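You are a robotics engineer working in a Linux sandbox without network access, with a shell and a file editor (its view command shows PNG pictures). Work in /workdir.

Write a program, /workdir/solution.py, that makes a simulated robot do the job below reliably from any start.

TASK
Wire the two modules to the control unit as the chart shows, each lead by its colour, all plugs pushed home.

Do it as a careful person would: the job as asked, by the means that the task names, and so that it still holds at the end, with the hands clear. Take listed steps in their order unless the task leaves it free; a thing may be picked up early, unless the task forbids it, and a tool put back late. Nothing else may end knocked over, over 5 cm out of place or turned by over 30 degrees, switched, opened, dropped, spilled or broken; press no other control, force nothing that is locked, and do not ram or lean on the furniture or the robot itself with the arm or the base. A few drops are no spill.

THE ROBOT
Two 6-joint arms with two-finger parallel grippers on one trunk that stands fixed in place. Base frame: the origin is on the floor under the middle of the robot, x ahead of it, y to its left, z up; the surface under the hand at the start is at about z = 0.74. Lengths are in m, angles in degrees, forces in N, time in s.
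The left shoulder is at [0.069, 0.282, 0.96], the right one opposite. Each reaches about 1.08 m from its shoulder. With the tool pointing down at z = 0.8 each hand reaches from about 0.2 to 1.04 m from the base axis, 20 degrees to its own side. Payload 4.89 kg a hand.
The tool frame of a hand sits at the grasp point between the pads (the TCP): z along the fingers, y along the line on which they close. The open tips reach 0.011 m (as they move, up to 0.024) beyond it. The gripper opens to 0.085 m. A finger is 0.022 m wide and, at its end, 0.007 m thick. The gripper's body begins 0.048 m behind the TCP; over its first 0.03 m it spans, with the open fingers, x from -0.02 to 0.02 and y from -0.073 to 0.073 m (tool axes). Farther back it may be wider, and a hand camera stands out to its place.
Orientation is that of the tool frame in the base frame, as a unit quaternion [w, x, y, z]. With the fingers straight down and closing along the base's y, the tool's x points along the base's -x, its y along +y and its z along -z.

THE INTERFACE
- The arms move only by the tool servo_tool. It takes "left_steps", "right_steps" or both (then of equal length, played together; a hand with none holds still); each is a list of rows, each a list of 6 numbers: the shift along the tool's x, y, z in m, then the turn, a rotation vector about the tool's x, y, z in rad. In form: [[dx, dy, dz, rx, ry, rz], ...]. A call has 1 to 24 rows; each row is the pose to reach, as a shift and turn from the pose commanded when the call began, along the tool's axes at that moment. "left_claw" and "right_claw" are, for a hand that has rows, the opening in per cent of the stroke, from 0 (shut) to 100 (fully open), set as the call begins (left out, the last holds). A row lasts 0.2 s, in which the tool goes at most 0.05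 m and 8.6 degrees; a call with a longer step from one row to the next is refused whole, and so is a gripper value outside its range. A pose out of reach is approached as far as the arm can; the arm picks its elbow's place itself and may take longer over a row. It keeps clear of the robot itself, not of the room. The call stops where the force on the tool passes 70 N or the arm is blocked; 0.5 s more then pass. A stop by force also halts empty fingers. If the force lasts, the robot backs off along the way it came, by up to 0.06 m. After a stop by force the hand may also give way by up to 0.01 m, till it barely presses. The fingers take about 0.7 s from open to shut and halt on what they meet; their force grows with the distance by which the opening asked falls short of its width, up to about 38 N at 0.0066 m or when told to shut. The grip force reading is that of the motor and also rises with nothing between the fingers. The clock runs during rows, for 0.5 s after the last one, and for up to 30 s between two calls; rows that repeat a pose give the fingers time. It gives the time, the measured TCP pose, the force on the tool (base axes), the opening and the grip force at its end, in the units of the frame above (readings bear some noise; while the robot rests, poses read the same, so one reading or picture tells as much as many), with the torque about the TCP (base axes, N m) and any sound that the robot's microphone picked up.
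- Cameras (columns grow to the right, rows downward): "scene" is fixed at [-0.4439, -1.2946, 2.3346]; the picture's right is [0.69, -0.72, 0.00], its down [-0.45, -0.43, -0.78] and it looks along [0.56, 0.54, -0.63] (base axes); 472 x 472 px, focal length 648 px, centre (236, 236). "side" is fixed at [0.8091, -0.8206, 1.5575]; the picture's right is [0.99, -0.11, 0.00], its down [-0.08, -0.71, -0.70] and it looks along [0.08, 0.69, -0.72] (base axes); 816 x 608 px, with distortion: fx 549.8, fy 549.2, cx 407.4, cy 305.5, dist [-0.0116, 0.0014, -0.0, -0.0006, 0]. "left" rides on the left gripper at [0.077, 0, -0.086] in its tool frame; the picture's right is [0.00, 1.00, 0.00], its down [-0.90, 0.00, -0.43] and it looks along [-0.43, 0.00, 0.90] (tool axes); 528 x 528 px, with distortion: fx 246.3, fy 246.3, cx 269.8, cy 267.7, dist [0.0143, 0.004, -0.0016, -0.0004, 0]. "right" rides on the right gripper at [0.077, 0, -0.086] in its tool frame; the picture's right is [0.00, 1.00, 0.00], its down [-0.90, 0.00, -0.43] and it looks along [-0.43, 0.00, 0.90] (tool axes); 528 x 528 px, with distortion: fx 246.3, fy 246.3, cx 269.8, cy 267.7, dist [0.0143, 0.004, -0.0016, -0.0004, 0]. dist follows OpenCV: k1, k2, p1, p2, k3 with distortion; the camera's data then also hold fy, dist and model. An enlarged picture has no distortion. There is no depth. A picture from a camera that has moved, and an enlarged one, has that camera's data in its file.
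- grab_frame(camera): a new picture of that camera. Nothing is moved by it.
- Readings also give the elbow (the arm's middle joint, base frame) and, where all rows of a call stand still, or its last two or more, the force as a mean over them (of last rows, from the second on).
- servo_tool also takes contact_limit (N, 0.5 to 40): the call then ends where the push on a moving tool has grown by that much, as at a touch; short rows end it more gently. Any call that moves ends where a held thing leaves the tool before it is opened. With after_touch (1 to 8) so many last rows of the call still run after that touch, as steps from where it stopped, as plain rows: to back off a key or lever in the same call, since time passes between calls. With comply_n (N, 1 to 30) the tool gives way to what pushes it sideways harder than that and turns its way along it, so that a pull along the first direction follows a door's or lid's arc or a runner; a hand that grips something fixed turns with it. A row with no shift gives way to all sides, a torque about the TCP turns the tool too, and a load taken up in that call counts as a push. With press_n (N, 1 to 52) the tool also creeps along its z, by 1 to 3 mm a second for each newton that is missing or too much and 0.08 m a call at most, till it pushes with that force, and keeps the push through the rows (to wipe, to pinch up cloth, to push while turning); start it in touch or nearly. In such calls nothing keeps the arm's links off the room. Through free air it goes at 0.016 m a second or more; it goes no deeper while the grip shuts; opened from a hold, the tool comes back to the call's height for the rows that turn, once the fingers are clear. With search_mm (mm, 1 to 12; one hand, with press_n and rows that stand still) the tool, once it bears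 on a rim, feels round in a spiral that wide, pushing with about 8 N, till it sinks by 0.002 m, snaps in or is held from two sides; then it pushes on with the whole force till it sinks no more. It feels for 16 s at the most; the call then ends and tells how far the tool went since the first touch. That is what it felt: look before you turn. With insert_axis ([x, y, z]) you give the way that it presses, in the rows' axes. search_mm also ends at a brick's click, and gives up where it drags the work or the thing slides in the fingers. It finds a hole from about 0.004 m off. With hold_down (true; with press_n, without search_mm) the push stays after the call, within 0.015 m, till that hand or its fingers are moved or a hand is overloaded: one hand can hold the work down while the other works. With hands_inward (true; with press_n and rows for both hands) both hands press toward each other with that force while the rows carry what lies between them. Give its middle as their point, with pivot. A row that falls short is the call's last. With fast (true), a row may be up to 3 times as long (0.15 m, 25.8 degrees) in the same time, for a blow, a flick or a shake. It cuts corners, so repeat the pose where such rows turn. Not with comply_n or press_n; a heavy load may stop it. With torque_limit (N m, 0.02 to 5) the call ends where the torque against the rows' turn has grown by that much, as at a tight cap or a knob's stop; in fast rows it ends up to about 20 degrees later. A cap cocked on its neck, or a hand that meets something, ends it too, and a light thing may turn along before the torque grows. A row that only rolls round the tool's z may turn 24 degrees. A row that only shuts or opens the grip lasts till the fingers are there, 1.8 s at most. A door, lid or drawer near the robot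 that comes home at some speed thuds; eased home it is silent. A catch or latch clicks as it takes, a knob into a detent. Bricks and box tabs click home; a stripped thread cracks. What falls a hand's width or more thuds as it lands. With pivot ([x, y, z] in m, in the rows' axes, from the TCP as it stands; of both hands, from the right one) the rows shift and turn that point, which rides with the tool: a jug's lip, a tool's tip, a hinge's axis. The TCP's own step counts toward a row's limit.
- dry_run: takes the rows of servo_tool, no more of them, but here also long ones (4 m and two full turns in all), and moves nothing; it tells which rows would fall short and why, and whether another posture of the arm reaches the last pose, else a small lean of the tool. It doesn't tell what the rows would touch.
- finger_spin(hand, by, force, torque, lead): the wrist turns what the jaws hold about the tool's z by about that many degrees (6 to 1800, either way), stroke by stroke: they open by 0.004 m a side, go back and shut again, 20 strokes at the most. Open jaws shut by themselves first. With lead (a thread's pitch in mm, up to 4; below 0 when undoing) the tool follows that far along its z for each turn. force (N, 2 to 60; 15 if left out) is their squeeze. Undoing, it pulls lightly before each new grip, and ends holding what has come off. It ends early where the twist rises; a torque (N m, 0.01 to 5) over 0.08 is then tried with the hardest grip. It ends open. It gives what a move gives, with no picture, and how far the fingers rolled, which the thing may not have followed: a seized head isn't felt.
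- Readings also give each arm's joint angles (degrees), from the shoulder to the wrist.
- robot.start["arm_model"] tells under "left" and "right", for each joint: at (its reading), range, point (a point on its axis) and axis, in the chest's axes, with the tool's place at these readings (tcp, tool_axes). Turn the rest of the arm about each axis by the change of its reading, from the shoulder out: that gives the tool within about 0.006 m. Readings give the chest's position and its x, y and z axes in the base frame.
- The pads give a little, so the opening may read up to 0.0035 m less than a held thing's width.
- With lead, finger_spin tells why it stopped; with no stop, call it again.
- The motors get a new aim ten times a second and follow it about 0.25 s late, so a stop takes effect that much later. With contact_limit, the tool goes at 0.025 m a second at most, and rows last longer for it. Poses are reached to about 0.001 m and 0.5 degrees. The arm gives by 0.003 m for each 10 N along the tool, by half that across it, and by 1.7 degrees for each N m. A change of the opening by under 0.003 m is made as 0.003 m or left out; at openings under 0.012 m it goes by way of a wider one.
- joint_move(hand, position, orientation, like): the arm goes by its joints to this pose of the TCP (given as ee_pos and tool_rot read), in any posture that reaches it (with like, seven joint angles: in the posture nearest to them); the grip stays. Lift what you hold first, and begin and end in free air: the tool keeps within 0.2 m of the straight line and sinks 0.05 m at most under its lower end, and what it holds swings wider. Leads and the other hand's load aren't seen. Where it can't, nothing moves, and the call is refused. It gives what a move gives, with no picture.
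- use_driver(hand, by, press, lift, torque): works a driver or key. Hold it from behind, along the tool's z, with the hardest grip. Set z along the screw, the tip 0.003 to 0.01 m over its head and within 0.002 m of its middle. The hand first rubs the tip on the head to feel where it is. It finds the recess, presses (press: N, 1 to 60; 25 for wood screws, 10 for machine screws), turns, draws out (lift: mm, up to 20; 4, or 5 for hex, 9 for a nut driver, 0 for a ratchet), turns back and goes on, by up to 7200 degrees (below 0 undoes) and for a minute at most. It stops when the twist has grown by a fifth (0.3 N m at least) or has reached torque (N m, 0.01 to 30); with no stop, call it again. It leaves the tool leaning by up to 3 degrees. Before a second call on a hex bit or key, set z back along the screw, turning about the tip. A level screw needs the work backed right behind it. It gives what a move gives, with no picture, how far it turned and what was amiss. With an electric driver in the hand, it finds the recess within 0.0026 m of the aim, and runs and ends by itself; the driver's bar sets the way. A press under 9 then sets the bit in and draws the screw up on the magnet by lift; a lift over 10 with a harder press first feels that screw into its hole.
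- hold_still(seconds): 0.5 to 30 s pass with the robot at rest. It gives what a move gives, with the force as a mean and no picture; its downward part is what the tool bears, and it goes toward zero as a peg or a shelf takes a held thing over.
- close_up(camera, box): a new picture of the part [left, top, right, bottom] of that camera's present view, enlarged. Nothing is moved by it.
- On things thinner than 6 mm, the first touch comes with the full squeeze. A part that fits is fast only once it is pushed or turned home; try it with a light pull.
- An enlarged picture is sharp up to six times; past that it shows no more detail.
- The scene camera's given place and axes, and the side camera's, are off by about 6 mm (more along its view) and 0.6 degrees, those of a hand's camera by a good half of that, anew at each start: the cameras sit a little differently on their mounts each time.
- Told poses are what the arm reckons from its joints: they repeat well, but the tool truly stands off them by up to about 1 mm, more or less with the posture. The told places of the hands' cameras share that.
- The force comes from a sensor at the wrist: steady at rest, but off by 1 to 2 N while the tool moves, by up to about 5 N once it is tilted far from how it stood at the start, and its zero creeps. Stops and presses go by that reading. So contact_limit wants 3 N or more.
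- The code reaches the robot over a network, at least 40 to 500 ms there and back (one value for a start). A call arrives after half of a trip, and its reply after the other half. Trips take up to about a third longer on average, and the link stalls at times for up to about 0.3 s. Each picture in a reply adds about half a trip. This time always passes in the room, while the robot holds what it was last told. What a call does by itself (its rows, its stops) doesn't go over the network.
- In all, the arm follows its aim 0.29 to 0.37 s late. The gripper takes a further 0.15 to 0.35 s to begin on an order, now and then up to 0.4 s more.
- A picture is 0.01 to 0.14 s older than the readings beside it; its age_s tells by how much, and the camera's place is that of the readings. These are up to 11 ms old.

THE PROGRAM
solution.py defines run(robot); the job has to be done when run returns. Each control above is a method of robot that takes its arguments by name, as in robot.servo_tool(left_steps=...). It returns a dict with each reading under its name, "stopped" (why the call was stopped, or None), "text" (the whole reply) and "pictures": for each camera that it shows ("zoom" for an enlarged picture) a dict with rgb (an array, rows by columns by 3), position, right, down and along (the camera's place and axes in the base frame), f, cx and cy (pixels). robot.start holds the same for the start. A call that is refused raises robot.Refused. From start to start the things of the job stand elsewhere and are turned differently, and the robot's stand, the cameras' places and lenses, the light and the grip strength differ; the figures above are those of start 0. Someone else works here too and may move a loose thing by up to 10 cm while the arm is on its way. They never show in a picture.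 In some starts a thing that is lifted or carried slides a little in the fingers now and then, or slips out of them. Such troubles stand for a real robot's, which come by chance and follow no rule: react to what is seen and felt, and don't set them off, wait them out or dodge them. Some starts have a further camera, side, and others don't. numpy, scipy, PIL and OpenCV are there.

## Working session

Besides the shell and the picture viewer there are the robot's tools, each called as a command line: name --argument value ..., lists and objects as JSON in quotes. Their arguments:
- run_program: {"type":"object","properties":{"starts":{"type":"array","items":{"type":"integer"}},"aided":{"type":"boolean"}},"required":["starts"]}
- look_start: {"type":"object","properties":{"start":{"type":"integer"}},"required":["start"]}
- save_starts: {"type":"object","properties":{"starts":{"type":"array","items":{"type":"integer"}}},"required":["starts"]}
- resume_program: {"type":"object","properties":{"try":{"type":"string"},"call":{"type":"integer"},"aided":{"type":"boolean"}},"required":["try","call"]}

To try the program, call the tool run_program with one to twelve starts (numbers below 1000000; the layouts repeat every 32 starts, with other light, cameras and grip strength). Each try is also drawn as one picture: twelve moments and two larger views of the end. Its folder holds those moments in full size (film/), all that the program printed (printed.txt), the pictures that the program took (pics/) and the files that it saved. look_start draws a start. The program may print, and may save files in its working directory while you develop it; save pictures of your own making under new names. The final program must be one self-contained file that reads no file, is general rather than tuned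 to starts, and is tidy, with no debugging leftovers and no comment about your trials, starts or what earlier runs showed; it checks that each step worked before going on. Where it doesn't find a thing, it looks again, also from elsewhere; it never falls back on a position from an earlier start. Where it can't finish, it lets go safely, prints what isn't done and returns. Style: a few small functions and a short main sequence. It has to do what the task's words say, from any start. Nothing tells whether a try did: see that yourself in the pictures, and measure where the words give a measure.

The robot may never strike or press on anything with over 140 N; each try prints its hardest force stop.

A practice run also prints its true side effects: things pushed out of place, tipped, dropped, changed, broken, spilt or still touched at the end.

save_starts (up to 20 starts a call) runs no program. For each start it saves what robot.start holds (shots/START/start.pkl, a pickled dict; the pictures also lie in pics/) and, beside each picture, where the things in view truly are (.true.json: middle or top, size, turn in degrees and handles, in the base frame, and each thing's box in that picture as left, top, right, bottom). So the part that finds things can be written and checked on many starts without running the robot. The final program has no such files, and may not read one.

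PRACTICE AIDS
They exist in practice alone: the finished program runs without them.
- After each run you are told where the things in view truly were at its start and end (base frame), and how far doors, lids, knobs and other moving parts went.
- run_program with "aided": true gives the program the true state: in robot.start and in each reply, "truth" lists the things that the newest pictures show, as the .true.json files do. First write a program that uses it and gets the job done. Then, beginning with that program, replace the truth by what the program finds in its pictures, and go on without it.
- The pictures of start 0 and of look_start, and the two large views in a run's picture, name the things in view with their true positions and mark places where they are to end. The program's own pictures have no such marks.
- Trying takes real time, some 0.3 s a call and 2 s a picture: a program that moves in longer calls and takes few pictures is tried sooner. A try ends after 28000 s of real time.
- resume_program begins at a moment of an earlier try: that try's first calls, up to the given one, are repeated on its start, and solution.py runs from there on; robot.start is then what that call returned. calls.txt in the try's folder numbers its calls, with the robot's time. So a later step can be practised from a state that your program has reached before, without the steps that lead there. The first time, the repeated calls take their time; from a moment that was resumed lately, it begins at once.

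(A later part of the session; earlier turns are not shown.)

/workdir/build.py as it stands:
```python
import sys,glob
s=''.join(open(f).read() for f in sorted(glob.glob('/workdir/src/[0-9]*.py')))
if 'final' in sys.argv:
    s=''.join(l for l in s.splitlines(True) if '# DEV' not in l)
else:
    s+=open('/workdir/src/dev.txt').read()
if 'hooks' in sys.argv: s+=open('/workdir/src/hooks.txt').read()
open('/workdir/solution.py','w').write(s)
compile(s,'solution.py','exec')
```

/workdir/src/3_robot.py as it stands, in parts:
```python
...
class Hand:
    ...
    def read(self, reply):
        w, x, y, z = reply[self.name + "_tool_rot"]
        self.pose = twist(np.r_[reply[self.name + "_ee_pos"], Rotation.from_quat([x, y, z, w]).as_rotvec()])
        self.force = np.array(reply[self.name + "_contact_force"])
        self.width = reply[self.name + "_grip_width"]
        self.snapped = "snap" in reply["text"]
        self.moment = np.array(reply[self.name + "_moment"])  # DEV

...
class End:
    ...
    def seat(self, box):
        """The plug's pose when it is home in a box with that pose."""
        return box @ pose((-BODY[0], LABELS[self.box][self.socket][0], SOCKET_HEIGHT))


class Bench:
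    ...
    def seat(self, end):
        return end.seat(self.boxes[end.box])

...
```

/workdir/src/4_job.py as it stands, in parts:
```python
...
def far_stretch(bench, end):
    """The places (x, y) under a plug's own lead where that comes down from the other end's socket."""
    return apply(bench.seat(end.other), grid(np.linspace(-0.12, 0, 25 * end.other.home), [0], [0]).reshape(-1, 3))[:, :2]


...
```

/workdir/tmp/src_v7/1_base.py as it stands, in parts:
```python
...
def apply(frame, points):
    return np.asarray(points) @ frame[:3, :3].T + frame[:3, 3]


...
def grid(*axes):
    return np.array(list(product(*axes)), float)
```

```bash
cd /workdir && python3 - <<'E'
p='src/4_job.py'; s=open(p).read()
a='''    return apply(bench.seat(end.other), grid(np.linspace(-0.12, 0, 25 * end.other.home), [0], [0]).reshape(-1, 3))[:, :2]
'''
b='''    line = apply(bench.seat(end.other), grid(np.arange(-0.12, 0, 0.005), [0], [0]))
    return line[:, :2] if end.other.home else np.empty((0, 2))
'''
assert a in s; open(p,'w').write(s.replace(a,b))
E
python3 build.py
```

```text
(no output)
```

run_program --starts '[34,39,52,61,62,63,95,44,46,60,32,51]' --aided true

```text
start 34: the program ran to its end; ended at 918 s after 473 calls; force stops 0; side effects: none; picture: runs/026_start34/film.png
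truly, at the start (base frame, m): red lead middle [0.989, 0.462, 0.744]; red plug middle [0.919, 0.535, 0.748], turned 63.0 degrees; red plug middle [0.888, 0.472, 0.748], turned 63.0 degrees; blue lead middle [0.764, 0.189, 0.744]; blue plug middle [0.76, 0.475, 0.748], turned 2.0 degrees; blue plug middle [0.779, -0.097, 0.748], turned -171.0 degrees; black lead middle [1.034, -0.4, 0.744]; black plug middle [0.97, -0.32, 0.748], turned 59.0 degrees; black plug middle [0.934, -0.38, 0.748], turned 59.0 degrees; blue lead middle [0.664, 0.102, 0.743]; blue plug middle [0.68, 0.388, 0.748], turned -3.0 degrees; blue plug middle [0.649, -0.184, 0.748], turned 177.0 degrees; orange lead middle [0.772, 0.012, 0.743]; orange plug middle [0.816, 0.294, 0.748], turned -8.0 degrees; orange plug middle [0.729, -0.27, 0.748], turned 171.0 degrees
truly, at the end (base frame, m): red lead middle [0.763, 0.227, 0.762]; red plug middle [0.856, 0.15, 0.783], turned -91.0 degrees; red plug middle [0.844, 0.29, 0.782], turned -86.0 degrees; blue lead middle [0.72, 0.132, 0.759]; blue plug middle [0.842, 0.336, 0.783], turned -86.0 degrees; blue plug middle [0.811, -0.057, 0.783], turned -83.0 degrees; black lead middle [0.774, -0.071, 0.773]; black plug middle [0.828, -0.191, 0.783], turned -83.0 degrees; black plug middle [0.855, 0.049, 0.783], turned -88.0 degrees; blue lead middle [0.713, 0.231, 0.759]; blue plug middle [0.839, 0.38, 0.783], turned -85.0 degrees; blue plug middle [0.857, 0.1, 0.783], turned -90.0 degrees; orange lead middle [0.73, 0.044, 0.757]; orange plug middle [0.847, 0.245, 0.783], turned -85.0 degrees; orange plug middle [0.822, -0.147, 0.783], turned -82.0 degrees
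the black plug for B - isn't in its socket #473 real time 03:59:54 1384 {servo_tool: 1221, grab_frame: 28, close_up: 65}

start 39: the program ran to its end; ended at 1001 s after 437 calls; force stops 0; side effects: none; picture: runs/026_start39/film.png
truly, at the start (base frame, m): red lead middle [0.887, 0.408, 0.744]; red plug middle [0.801, 0.462, 0.748], turned 77.0 degrees; red plug middle [0.786, 0.394, 0.748], turned 77.0 degrees; blue lead middle [0.747, -0.074, 0.743]; blue plug middle [0.795, 0.208, 0.748], turned -10.0 degrees; blue plug middle [0.696, -0.357, 0.748], turned 170.0 degrees; black lead middle [0.963, -0.355, 0.744]; black plug middle [0.861, -0.36, 0.748], turned 113.0 degrees; black plug middle [0.888, -0.424, 0.748], turned 113.0 degrees; blue lead middle [0.679, 0.123, 0.744]; blue plug middle [0.656, 0.409, 0.748], turned 4.0 degrees; blue plug middle [0.72, -0.16, 0.748], turned -166.0 degrees; orange lead middle [0.699, 0.039, 0.743]; orange plug middle [0.733, 0.321, 0.748], turned -7.0 degrees; orange plug middle [0.665, -0.242, 0.748], turned 177.0 degrees
truly, at the end (base frame, m): red lead middle [0.765, 0.123, 0.762]; red plug middle [0.852, 0.048, 0.783], turned -95.0 degrees; red plug middle [0.854, 0.194, 0.782], turned -88.0 degrees; blue lead middle [0.75, 0.036, 0.76]; blue plug middle [0.856, 0.24, 0.783], turned -89.0 degrees; blue plug middle [0.856, -0.15, 0.783], turned -90.0 degrees; black lead middle [0.778, -0.172, 0.771]; black plug middle [0.855, -0.285, 0.783], turned -91.0 degrees; black plug middle [0.844, -0.053, 0.783], turned -92.0 degrees; blue lead middle [0.718, 0.145, 0.758]; blue plug middle [0.856, 0.285, 0.783], turned -90.0 degrees; blue plug middle [0.85, -0.002, 0.783], turned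 -94.0 degrees; orange lead middle [0.746, -0.038, 0.758]; orange plug middle [0.854, 0.15, 0.782], turned -90.0 degrees; orange plug middle [0.855, -0.24, 0.783], turned -90.0 degrees
 #437 real time 04:00:45 1390 {servo_tool: 1225, grab_frame: 31, close_up: 74}

start 52: the program ran to its end; ended at 1110 s after 566 calls; force stops 0; side effects: none; picture: runs/026_start52/film.png
truly, at the start (base frame, m): red lead middle [0.944, 0.48, 0.744]; red plug middle [0.847, 0.451, 0.748], turned 127.0 degrees; red plug middle [0.888, 0.395, 0.748], turned 127.0 degrees; blue lead middle [0.759, 0.095, 0.743]; blue plug middle [0.739, 0.381, 0.748], turned 4.0 degrees; blue plug middle [0.778, -0.191, 0.748], turned -176.0 degrees; black lead middle [0.963, -0.368, 0.744]; black plug middle [0.861, -0.374, 0.748], turned 114.0 degrees; black plug middle [0.889, -0.438, 0.748], turned 114.0 degrees; blue lead middle [0.817, 0.007, 0.743]; blue plug middle [0.817, 0.293, 0.748], turned 0.0 degrees; blue plug middle [0.818, -0.28, 0.748], turned -180.0 degrees; orange lead middle [0.704, 0.051, 0.743]; orange plug middle [0.689, 0.335, 0.748], turned 3.0 degrees; orange plug middle [0.721, -0.234, 0.748], turned -177.0 degrees; first string module middle [0.954, 0.222, 0.786], turned -89.0 degrees
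truly, at the end (base frame, m): red lead middle [0.734, 0.102, 0.758]; red plug middle [0.851, 0.053, 0.783], turned -88.0 degrees; red plug middle [0.768, 0.225, 0.75], turned -44.0 degrees; blue lead middle [0.711, 0.134, 0.757]; blue plug middle [0.844, 0.276, 0.783], turned -85.0 degrees; blue plug middle [0.854, 0.003, 0.783], turned -88.0 degrees; black lead middle [0.773, -0.162, 0.77]; black plug middle [0.84, -0.278, 0.783], turned -98.0 degrees; black plug middle [0.854, -0.048, 0.783], turned -85.0 degrees; blue lead middle [0.735, 0.039, 0.756]; blue plug middle [0.848, 0.23, 0.783], turned -84.0 degrees; blue plug middle [0.855, -0.145, 0.783], turned -96.0 degrees; orange lead middle [0.746, -0.029, 0.765]; orange plug middle [0.854, 0.141, 0.783], turned -85.0 degrees; orange plug middle [0.845, -0.234, 0.783], turned -95.0 degrees
the left hand was caught on its way
the left hand was caught on its way
the left hand was caught on its way
the left hand was caught on its way
box A isn't where it was
Not done: the red plug for A + isn't home. #566 real time 04:00:19 1687 {servo_tool: 1468, grab_frame: 51, close_up: 84}

start 61: the program ran to its end; ended at 847 s after 434 calls; force stops 0; side effects: none; picture: runs/026_start61/film.png
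truly, at the start (base frame, m): red lead middle [0.968, 0.462, 0.744]; red plug middle [0.87, 0.489, 0.748], turned 95.0 degrees; red plug middle [0.875, 0.419, 0.748], turned 95.0 degrees; blue lead middle [0.765, 0.083, 0.744]; blue plug middle [0.745, 0.365, 0.748], turned -1.0 degrees; blue plug middle [0.786, -0.197, 0.748], turned 173.0 degrees; black lead middle [0.896, -0.362, 0.744]; black plug middle [0.798, -0.39, 0.748], turned 126.0 degrees; black plug middle [0.839, -0.447, 0.748], turned 126.0 degrees; blue lead middle [0.691, 0.122, 0.743]; blue plug middle [0.675, 0.408, 0.748], turned 3.0 degrees; blue plug middle [0.708, -0.164, 0.748], turned -177.0 degrees; orange lead middle [0.747, -0.04, 0.743]; orange plug middle [0.729, 0.243, 0.748], turned 12.0 degrees; orange plug middle [0.785, -0.319, 0.748], turned -164.0 degrees
truly, at the end (base frame, m): red lead middle [0.75, 0.105, 0.765]; red plug middle [0.849, 0.042, 0.783], turned -88.0 degrees; red plug middle [0.828, 0.181, 0.783], turned -86.0 degrees; blue lead middle [0.713, 0.025, 0.757]; blue plug middle [0.827, 0.226, 0.783], turned -86.0 degrees; blue plug middle [0.821, -0.156, 0.783], turned -87.0 degrees; black lead middle [0.769, -0.175, 0.771]; black plug middle [0.828, -0.29, 0.783], turned -89.0 degrees; black plug middle [0.854, -0.059, 0.783], turned -85.0 degrees; blue lead middle [0.704, 0.122, 0.759]; blue plug middle [0.825, 0.271, 0.783], turned -86.0 degrees; blue plug middle [0.854, -0.007, 0.783], turned -88.0 degrees; orange lead middle [0.718, -0.058, 0.757]; orange plug middle [0.831, 0.137, 0.783], turned -86.0 degrees; orange plug middle [0.825, -0.246, 0.783], turned -86.0 degrees
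 #434 real time 04:00:43 1236 {servo_tool: 1085, grab_frame: 27, close_up: 59}

start 62: the program ran to its end; ended at 804 s after 434 calls; force stops 0; side effects: none; picture: runs/026_start62/film.png
truly, at the start (base frame, m): red lead middle [0.983, 0.462, 0.744]; red plug middle [0.883, 0.445, 0.748], turned 119.0 degrees; red plug middle [0.918, 0.384, 0.748], turned 119.0 degrees; blue lead middle [0.799, 0.116, 0.743]; blue plug middle [0.777, 0.402, 0.748], turned 4.0 degrees; blue plug middle [0.82, -0.17, 0.748], turned -176.0 degrees; black lead middle [0.901, -0.352, 0.744]; black plug middle [0.799, -0.357, 0.748], turned 113.0 degrees; black plug middle [0.826, -0.421, 0.748], turned 113.0 degrees; blue lead middle [0.661, -0.018, 0.743]; blue plug middle [0.678, 0.268, 0.748], turned -3.0 degrees; blue plug middle [0.644, -0.304, 0.748], turned 177.0 degrees; orange lead middle [0.733, -0.121, 0.743]; orange plug middle [0.73, 0.164, 0.748], turned 1.0 degrees; orange plug middle [0.737, -0.406, 0.748], turned -179.0 degrees; first string module middle [0.914, 0.208, 0.786], turned -92.0 degrees
truly, at the end (base frame, m): red lead middle [0.74, 0.114, 0.768]; red plug middle [0.855, 0.05, 0.783], turned -92.0 degrees; red plug middle [0.798, 0.189, 0.783], turned -91.0 degrees; blue lead middle [0.705, 0.04, 0.758]; blue plug middle [0.802, 0.234, 0.783], turned -92.0 degrees; blue plug middle [0.836, -0.143, 0.783], turned -88.0 degrees; black lead middle [0.773, -0.164, 0.772]; black plug middle [0.838, -0.278, 0.783], turned -91.0 degrees; black plug middle [0.855, -0.051, 0.783], turned -89.0 degrees; blue lead middle [0.696, 0.132, 0.76]; blue plug middle [0.803, 0.279, 0.783], turned -92.0 degrees; blue plug middle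 [0.857, 0.0, 0.783], turned -90.0 degrees; orange lead middle [0.707, -0.05, 0.759]; orange plug middle [0.797, 0.144, 0.783], turned -92.0 degrees; orange plug middle [0.837, -0.234, 0.783], turned -88.0 degrees
no hand could get at the red plug for A + #434 real time 04:00:46 1227 {servo_tool: 1085, grab_frame: 26, close_up: 54}

start 63: the program ran to its end; ended at 955 s after 445 calls; force stops 0; side effects: none; picture: runs/026_start63/film.png
truly, at the start (base frame, m): red lead middle [1.004, 0.441, 0.744]; red plug middle [0.903, 0.441, 0.748], turned 110.0 degrees; red plug middle [0.926, 0.375, 0.748], turned 110.0 degrees; blue lead middle [0.82, 0.124, 0.743]; blue plug middle [0.824, 0.41, 0.748], turned -1.0 degrees; blue plug middle [0.814, -0.163, 0.748], turned 179.0 degrees; black lead middle [0.907, -0.361, 0.744]; black plug middle [0.806, -0.374, 0.748], turned 117.0 degrees; black plug middle [0.838, -0.436, 0.748], turned 118.0 degrees; blue lead middle [0.706, 0.065, 0.743]; blue plug middle [0.744, 0.349, 0.748], turned -7.0 degrees; blue plug middle [0.65, -0.216, 0.748], turned 165.0 degrees; orange lead middle [0.706, -0.059, 0.743]; orange plug middle [0.756, 0.222, 0.748], turned -10.0 degrees; orange plug middle [0.659, -0.339, 0.748], turned 170.0 degrees; first string module middle [0.949, 0.221, 0.786], turned -88.0 degrees
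truly, at the end (base frame, m): red lead middle [0.742, 0.125, 0.765]; red plug middle [0.827, 0.05, 0.783], turned -93.0 degrees; red plug middle [0.835, 0.194, 0.783], turned -87.0 degrees; blue lead middle [0.731, 0.037, 0.757]; blue plug middle [0.835, 0.24, 0.783], turned -88.0 degrees; blue plug middle [0.845, -0.155, 0.783], turned -95.0 degrees; black lead middle [0.76, -0.172, 0.77]; black plug middle [0.837, -0.289, 0.783], turned -96.0 degrees; black plug middle [0.823, -0.05, 0.783], turned -91.0 degrees; blue lead middle [0.695, 0.144, 0.758]; blue plug middle [0.834, 0.285, 0.783], turned -88.0 degrees; blue plug middle [0.827, 0.0, 0.783], turned -93.0 degrees; orange lead middle [0.728, -0.046, 0.762]; orange plug middle [0.836, 0.15, 0.783], turned -88.0 degrees; orange plug middle [0.839, -0.245, 0.783], turned -93.0 degrees
 #445 real time 03:59:55 1311 {servo_tool: 1146, grab_frame: 32, close_up: 72}

start 95: the program ran to its end; ended at 1120 s after 491 calls; force stops 0; side effects: none; picture: runs/026_start95/film.png
truly, at the start (base frame, m): red lead middle [1.004, 0.441, 0.744]; red plug middle [0.903, 0.441, 0.748], turned 110.0 degrees; red plug middle [0.926, 0.375, 0.748], turned 110.0 degrees; blue lead middle [0.82, 0.124, 0.743]; blue plug middle [0.824, 0.41, 0.748], turned -1.0 degrees; blue plug middle [0.814, -0.163, 0.748], turned 179.0 degrees; black lead middle [0.907, -0.361, 0.744]; black plug middle [0.806, -0.374, 0.748], turned 117.0 degrees; black plug middle [0.838, -0.436, 0.748], turned 118.0 degrees; blue lead middle [0.706, 0.065, 0.743]; blue plug middle [0.744, 0.349, 0.748], turned -7.0 degrees; blue plug middle [0.65, -0.216, 0.748], turned 165.0 degrees; orange lead middle [0.706, -0.059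, 0.743]; orange plug middle [0.756, 0.222, 0.748], turned -10.0 degrees; orange plug middle [0.659, -0.339, 0.748], turned 170.0 degrees; first string module middle [0.949, 0.221, 0.786], turned -88.0 degrees
truly, at the end (base frame, m): red lead middle [0.748, 0.123, 0.766]; red plug middle [0.84, 0.052, 0.783], turned -94.0 degrees; red plug middle [0.835, 0.194, 0.783], turned -87.0 degrees; blue lead middle [0.73, 0.038, 0.758]; blue plug middle [0.835, 0.24, 0.783], turned -88.0 degrees; blue plug middle [0.845, -0.156, 0.783], turned -93.0 degrees; black lead middle [0.766, -0.171, 0.77]; black plug middle [0.837, -0.29, 0.783], turned -96.0 degrees; black plug middle [0.834, -0.049, 0.783], turned -91.0 degrees; blue lead middle [0.701, 0.142, 0.758]; blue plug middle [0.834, 0.285, 0.783], turned -88.0 degrees; blue plug middle [0.839, 0.001, 0.783], turned -93.0 degrees; orange lead middle [0.729, -0.047, 0.761]; orange plug middle [0.836, 0.15, 0.783], turned -88.0 degrees; orange plug middle [0.839, -0.246, 0.783], turned -93.0 degrees
the fingers didn't close squarely on the red plug for A +
the fingers didn't close squarely on the black plug for B - #491 real time 04:00:16 1542 {servo_tool: 1324, grab_frame: 36, close_up: 115}

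start 44: the program ran to its end; ended at 939 s after 483 calls; force stops 0; side effects: none; picture: runs/026_start44/film.png
truly, at the start (base frame, m): red lead middle [1.007, 0.431, 0.744]; red plug middle [0.934, 0.502, 0.748], turned 66.0 degrees; red plug middle [0.906, 0.438, 0.748], turned 66.0 degrees; blue lead middle [0.723, -0.043, 0.744]; blue plug middle [0.814, 0.225, 0.748], turned -27.0 degrees; blue plug middle [0.675, -0.323, 0.748], turned 171.0 degrees; black lead middle [0.865, -0.329, 0.744]; black plug middle [0.765, -0.347, 0.748], turned 121.0 degrees; black plug middle [0.801, -0.408, 0.748], turned 121.0 degrees; blue lead middle [0.681, 0.068, 0.743]; blue plug middle [0.676, 0.355, 0.748], turned 3.0 degrees; blue plug middle [0.669, -0.218, 0.748], turned 175.0 degrees; orange lead middle [0.771, 0.06, 0.743]; orange plug middle [0.753, 0.34, 0.748], turned -6.0 degrees; orange plug middle [0.801, -0.221, 0.748], turned -178.0 degrees; first string module middle [0.965, 0.26, 0.786], turned -86.0 degrees
truly, at the end (base frame, m): red lead middle [0.763, 0.161, 0.765]; red plug middle [0.855, 0.1, 0.783], turned -90.0 degrees; red plug middle [0.851, 0.23, 0.782], turned -84.0 degrees; blue lead middle [0.724, 0.079, 0.757]; blue plug middle [0.85, 0.275, 0.783], turned -86.0 degrees; blue plug middle [0.824, -0.105, 0.783], turned -88.0 degrees; black lead middle [0.771, -0.117, 0.772]; black plug middle [0.827, -0.239, 0.783], turned -91.0 degrees; black plug middle [0.855, -0.001, 0.783], turned -88.0 degrees; blue lead middle [0.715, 0.18, 0.758]; blue plug middle [0.847, 0.32, 0.783], turned -86.0 degrees; blue plug middle [0.857, 0.05, 0.783], turned -90.0 degrees; orange lead middle [0.729, -0.006, 0.758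]; orange plug middle [0.854, 0.185, 0.783], turned -85.0 degrees; orange plug middle [0.826, -0.195, 0.784], turned -87.0 degrees
the fingers didn't close squarely on the black plug for B -
the two blue plugs were of different leads #483 real time 03:59:52 1390 {servo_tool: 1234, grab_frame: 29, close_up: 58}

start 46: the program ran to its end; ended at 943 s after 441 calls; force stops 0; side effects: none; picture: runs/026_start46/film.png
truly, at the start (base frame, m): red lead middle [0.936, 0.391, 0.744]; red plug middle [0.846, 0.437, 0.748], turned 83.0 degrees; red plug middle [0.837, 0.367, 0.748], turned 83.0 degrees; blue lead middle [0.779, 0.067, 0.743]; blue plug middle [0.762, 0.352, 0.748], turned 3.0 degrees; blue plug middle [0.794, -0.22, 0.748], turned -177.0 degrees; black lead middle [1.026, -0.385, 0.744]; black plug middle [0.928, -0.413, 0.748], turned 126.0 degrees; black plug middle [0.969, -0.469, 0.748], turned 126.0 degrees; blue lead middle [0.682, 0.024, 0.743]; blue plug middle [0.687, 0.311, 0.748], turned 1.0 degrees; blue plug middle [0.677, -0.262, 0.748], turned 179.0 degrees; orange lead middle [0.736, -0.05, 0.743]; orange plug middle [0.679, 0.229, 0.748], turned 13.0 degrees; orange plug middle [0.795, -0.328, 0.748], turned -168.0 degrees; first string module middle [0.928, 0.223, 0.786], turned -84.0 degrees
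truly, at the end (base frame, m): red lead middle [0.723, 0.123, 0.763]; red plug middle [0.809, 0.056, 0.783], turned -92.0 degrees; red plug middle [0.815, 0.189, 0.782], turned -83.0 degrees; blue lead middle [0.706, 0.045, 0.759]; blue plug middle [0.813, 0.234, 0.783], turned -84.0 degrees; blue plug middle [0.842, -0.133, 0.783], turned -99.0 degrees; black lead middle [0.734, -0.152, 0.768]; black plug middle [0.817, -0.265, 0.783], turned -102.0 degrees; black plug middle [0.805, -0.045, 0.783], turned -90.0 degrees; blue lead middle [0.675, 0.125, 0.759]; blue plug middle [0.808, 0.279, 0.783], turned -84.0 degrees; blue plug middle [0.809, 0.006, 0.783], turned -92.0 degrees; orange lead middle [0.703, -0.035, 0.761]; orange plug middle [0.82, 0.145, 0.783], turned -84.0 degrees; orange plug middle [0.825, -0.221, 0.783], turned -100.0 degrees
 #441 real time 04:00:41 1343 {servo_tool: 1175, grab_frame: 31, close_up: 70}

start 60: the program ran to its end; ended at 938 s after 474 calls; force stops 0; side effects: none; picture: runs/026_start60/film.png
truly, at the start (base frame, m): red lead middle [0.948, 0.469, 0.744]; red plug middle [0.85, 0.441, 0.748], turned 126.0 degrees; red plug middle [0.891, 0.385, 0.748], turned 126.0 degrees; blue lead middle [0.81, 0.155, 0.743]; blue plug middle [0.796, 0.441, 0.748], turned 3.0 degrees; blue plug middle [0.822, -0.131, 0.748], turned -177.0 degrees; black lead middle [1.038, -0.412, 0.744]; black plug middle [0.943, -0.374, 0.748], turned 88.0 degrees; black plug middle [0.941, -0.444, 0.748], turned 88.0 degrees; blue lead middle [0.688, 0.091, 0.743]; blue plug middle [0.696, 0.378, 0.748], turned -1.0 degrees; blue plug middle [0.681, -0.195, 0.748], turned 179.0 degrees; orange lead middle [0.766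, 0.077, 0.743]; orange plug middle [0.732, 0.36, 0.748], turned 7.0 degrees; orange plug middle [0.801, -0.205, 0.748], turned -173.0 degrees
truly, at the end (base frame, m): red lead middle [0.756, 0.121, 0.766]; red plug middle [0.855, 0.05, 0.783], turned -91.0 degrees; red plug middle [0.834, 0.199, 0.782], turned -89.0 degrees; blue lead middle [0.741, 0.044, 0.758]; blue plug middle [0.838, 0.244, 0.783], turned -91.0 degrees; blue plug middle [0.856, -0.15, 0.783], turned -91.0 degrees; black lead middle [0.784, -0.16, 0.766]; black plug middle [0.854, -0.284, 0.783], turned -93.0 degrees; black plug middle [0.855, -0.051, 0.782], turned -88.0 degrees; blue lead middle [0.715, 0.142, 0.759]; blue plug middle [0.839, 0.289, 0.783], turned -92.0 degrees; blue plug middle [0.857, 0.0, 0.783], turned -90.0 degrees; orange lead middle [0.738, -0.043, 0.758]; orange plug middle [0.833, 0.154, 0.783], turned -92.0 degrees; orange plug middle [0.855, -0.24, 0.783], turned -90.0 degrees
the fingers didn't close squarely on the red plug for A +
the right hand was caught on its way
the right hand was caught on its way #474 real time 03:59:56 1406 {servo_tool: 1239, grab_frame: 33, close_up: 65}

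start 32: the program ran to its end; ended at 842 s after 450 calls; force stops 0; side effects: none; picture: runs/026_start32/film.png
truly, at the start (base frame, m): red lead middle [0.912, 0.479, 0.744]; red plug middle [0.811, 0.463, 0.748], turned 119.0 degrees; red plug middle [0.846, 0.402, 0.748], turned 119.0 degrees; blue lead middle [0.81, 0.064, 0.743]; blue plug middle [0.79, 0.349, 0.748], turned 2.0 degrees; blue plug middle [0.847, -0.22, 0.748], turned -170.0 degrees; black lead middle [0.97, -0.521, 0.744]; black plug middle [0.917, -0.434, 0.748], turned 52.0 degrees; black plug middle [0.873, -0.489, 0.748], turned 52.0 degrees; blue lead middle [0.71, 0.032, 0.743]; blue plug middle [0.751, 0.316, 0.748], turned -10.0 degrees; blue plug middle [0.671, -0.252, 0.748], turned 172.0 degrees; orange lead middle [0.794, -0.091, 0.743]; orange plug middle [0.761, 0.191, 0.748], turned 3.0 degrees; orange plug middle [0.84, -0.372, 0.748], turned -170.0 degrees
truly, at the end (base frame, m): red lead middle [0.746, 0.112, 0.767]; red plug middle [0.855, 0.05, 0.783], turned -90.0 degrees; red plug middle [0.811, 0.195, 0.783], turned -87.0 degrees; blue lead middle [0.723, 0.038, 0.758]; blue plug middle [0.811, 0.24, 0.783], turned -87.0 degrees; blue plug middle [0.856, -0.15, 0.783], turned -90.0 degrees; black lead middle [0.783, -0.168, 0.77]; black plug middle [0.855, -0.285, 0.783], turned -92.0 degrees; black plug middle [0.855, -0.051, 0.783], turned -89.0 degrees; blue lead middle [0.699, 0.131, 0.759]; blue plug middle [0.81, 0.285, 0.783], turned -88.0 degrees; blue plug middle [0.857, 0.0, 0.783], turned -90.0 degrees; orange lead middle [0.726, -0.05, 0.759]; orange plug middle [0.812, 0.15, 0.783], turned -88.0 degrees; orange plug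 middle [0.855, -0.241, 0.783], turned -90.0 degrees
the black plug for B - doesn't enter its socket
the right arm fell short of its goal #450 real time 04:00:22 1305 {servo_tool: 1148, grab_frame: 28, close_up: 65}

start 51: the program ran to its end; ended at 889 s after 419 calls; force stops 0; side effects: none; picture: runs/026_start51/film.png
truly, at the start (base frame, m): red lead middle [0.912, 0.456, 0.744]; red plug middle [0.813, 0.476, 0.748], turned 98.0 degrees; red plug middle [0.823, 0.407, 0.748], turned 98.0 degrees; blue lead middle [0.77, 0.119, 0.743]; blue plug middle [0.719, 0.4, 0.748], turned 15.0 degrees; blue plug middle [0.815, -0.164, 0.748], turned -170.0 degrees; black lead middle [0.858, -0.383, 0.744]; black plug middle [0.756, -0.391, 0.748], turned 115.0 degrees; black plug middle [0.785, -0.455, 0.748], turned 115.0 degrees; blue lead middle [0.656, 0.046, 0.743]; blue plug middle [0.646, 0.333, 0.748], turned 2.0 degrees; blue plug middle [0.666, -0.24, 0.748], turned -178.0 degrees; orange lead middle [0.756, 0.023, 0.743]; orange plug middle [0.727, 0.306, 0.748], turned 5.0 degrees; orange plug middle [0.785, -0.26, 0.748], turned -174.0 degrees; second string module middle [0.959, -0.225, 0.786], turned -93.0 degrees
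truly, at the end (base frame, m): red lead middle [0.753, 0.118, 0.766]; red plug middle [0.845, 0.046, 0.783], turned -90.0 degrees; red plug middle [0.838, 0.191, 0.783], turned -89.0 degrees; blue lead middle [0.733, 0.039, 0.757]; blue plug middle [0.84, 0.237, 0.783], turned -90.0 degrees; blue plug middle [0.849, -0.151, 0.783], turned -93.0 degrees; black lead middle [0.769, -0.168, 0.769]; black plug middle [0.84, -0.285, 0.783], turned -96.0 degrees; black plug middle [0.847, -0.055, 0.783], turned -87.0 degrees; blue lead middle [0.71, 0.136, 0.759]; blue plug middle [0.841, 0.282, 0.783], turned -90.0 degrees; blue plug middle [0.848, -0.004, 0.783], turned -89.0 degrees; orange lead middle [0.73, -0.045, 0.76]; orange plug middle [0.838, 0.147, 0.783], turned -90.0 degrees; orange plug middle [0.843, -0.241, 0.783], turned -93.0 degrees
the fingers didn't close squarely on the red plug for A +
the black plug for B - isn't where it was
the black plug for B - isn't seen in the fingers #419 real time 04:00:17 1275 {servo_tool: 1093, grab_frame: 33, close_up: 78}
```

```bash
cd /workdir && ls runs | tail -30 && wc -l src/* && diff -r src tmp/src_v7
```

```text
023_start127
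023_start159
023_start191
023_start223
023_start63
023_start95
024_start2
024_start20
024_start29
024_start30
024_start31
024_start7
025_start2
025_start20
025_start29
025_start30
025_start31
025_start7
026_start32
026_start34
026_start39
026_start44
026_start46
026_start51
026_start52
026_start60
026_start61
026_start62
026_start63
026_start95
  128 src/1_base.py
  335 src/2_vision.py
  380 src/3_robot.py
  772 src/4_job.py
   74 src/dev.txt
   19 src/hooks.txt
 1708 total
diff -r src/3_robot.py tmp/src_v7/3_robot.py
205d204
<         self.moved = set()  # the boxes that may no longer stand where they were seen
306,316d304
< 
< 
< def find_box_again(bench, name):
<     """Looks for a box that may have moved, from further off."""
<     old = bench.boxes[name]
<     for hand, yaw in product(bench.free_hands(old)[:1], (0, 25, -25)):
<         hand.go(hand.aimed_at(apply(old, (0, 0, 0.06)), 0.3, yaw, 25), STROKE)
<         if (box := search_box(bench.boxes, hand.look(), name)) is not None:
<             note("  found again", name, show(inverse(old) @ box))  # DEV
<             bench.boxes[name] = placed(box, (*box[:2, 3], BENCH))
<             return
diff -r src/4_job.py tmp/src_v7/4_job.py
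124,127c124,126
<             except Retry as trouble:
<                 print(trouble)
<             hand.grip(PINCH)
<             hand.move(raised(hand.pose, 0.07), contact_limit=GUARD)
---
>             finally:
>                 hand.grip(PINCH)
>                 hand.move(raised(hand.pose, 0.07), contact_limit=GUARD)
132,137d130
< def far_stretch(bench, end):
<     """The places (x, y) under a plug's own lead where that comes down from the other end's socket."""
<     line = apply(bench.seat(end.other), grid(np.arange(-0.12, 0, 0.005), [0], [0]))
<     return line[:, :2] if end.other.home else np.empty((0, 2))
< 
< 
148c141
<     return path, np.r_[places[cables & ~own], far_stretch(bench, end), [plug[:2, 3] + 1]]
---
>     return path, np.r_[places[cables & ~own], [plug[:2, 3] + 1]]
203c196
<     return max(counts) >= 25 or any(np.linalg.norm(far_stretch(bench, end) - plug[:2, 3], axis=1) < 0.025)
---
>     return max(counts) >= 25
502d494
<             bench.moved.add(end.box)
513,514d504
<     if end.colour in SHORT_LEADS and end.other.loose:  # widens the bow, so that the trailing plug keeps to its side
<         face = min(face, end.other.pose[0, 3] - 0.035)
606,607d595
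<     while bench.moved:
<         find_box_again(bench, bench.moved.pop())
629,643d616
< def free_lead(bench, outer, inner):
<     """Draws a short lead out if it runs under its module: sideways, so that the module stays where it is."""
<     note("free_lead", round(bench.gap(apply(inner.pose, [(-0.13, 0, 0)])), 3))  # DEV
<     if bench.gap(apply(inner.pose, [(-0.13, 0, 0)])) > 0.01:
<         return
<     plug = levelled(outer.pose)
<     y = np.clip(plug[1, 3] + 0.13 * SHORT_LEADS[outer.colour], bench.middle - 0.58, bench.middle + 0.58)
<     goal = placed(plug, (plug[0, 3] - 0.04, y, plug[2, 3]))
<     if take(bench, outer, goal, False):
<         carry(outer, raised(outer.held, 0.01), raised(goal, 0.035), guard=2 * GUARD)
<         bench.moved.add(inner.box)
<         lay(bench, outer, goal)
<         survey(bench, [outer, inner])
< 
< 
648d620
<     persist(free_lead, bench, first, second, tries=2)
diff -r src/hooks.txt tmp/src_v7/hooks.txt
3,4c3,4
< # ---- short leads only (development only)
< VARIANT = "outer"
---
> # ---- provoked troubles (development only)
> hooked_run = run
7,19c7,33
< def real_run(robot):
<     bench = Bench(robot)
<     find_boxes(bench)
<     persist(clear_front, bench)
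<     for lead in bench.leads[:2]:
<         persist(choose_outer_plug, bench, *lead, tries=1)
<         if min(bench.gap(apply(e.pose, [(-0.13, 0, 0)])) for e in lead) < 0.012:
<             wire_short_lead(bench, lead)
<             hand = bench.hands[SHORT_LEADS[lead[0].colour]]
<             hand.go(hand.aimed_at(bench.seat(lead[0])[:3, 3] + [-0.08, -0.08, 0], 0.32, 0, 0), STROKE)
<             hand.look()
<             note("survey end")
<     print([e.home for e in bench.ends[:4]])
---
> def overhang_hook(length):
>     original = wire_blue_leads
> 
>     def hooked(bench):
>         original(bench)
>         end = bench.leads[2][1]
>         note("== HOOK overhang", length)
>         fetch(bench, end)
>         anchor = bench.seat(end.other)[:2, 3]
>         spot = np.array([bench.edge, anchor[1] - np.sqrt(max((0.55 - length) ** 2 - (anchor[0] - bench.edge) ** 2, 0))])
>         p = end.held
>         carry(end, placed(p, (p[0, 3] - 0.01, p[1, 3] + 0.02, BENCH + 0.05)), pose((bench.edge - 0.06, spot[1] - 0.03, BENCH + 0.05), -130),
>               pose((bench.edge - 0.08, spot[1] - 0.04, BENCH - 0.01), -150))
>         let_go(end)
>         end.pose = p
>     globals()["wire_blue_leads"] = hooked
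> 
> 
> def run(robot):
>     key = round(robot.start["left_ee_pos"][0], 3), round(robot.start["left_ee_pos"][1], 3)
>     g = globals()
>     def near(x, y): return abs(key[0] - x) + abs(key[1] - y) < 0.003
>     if near(0.5495, 0.1103):
>         overhang_hook(0.12)
>     if near(0.5103, 0.2316):
>         overhang_hook(0.22)
>     hooked_run(robot)
```

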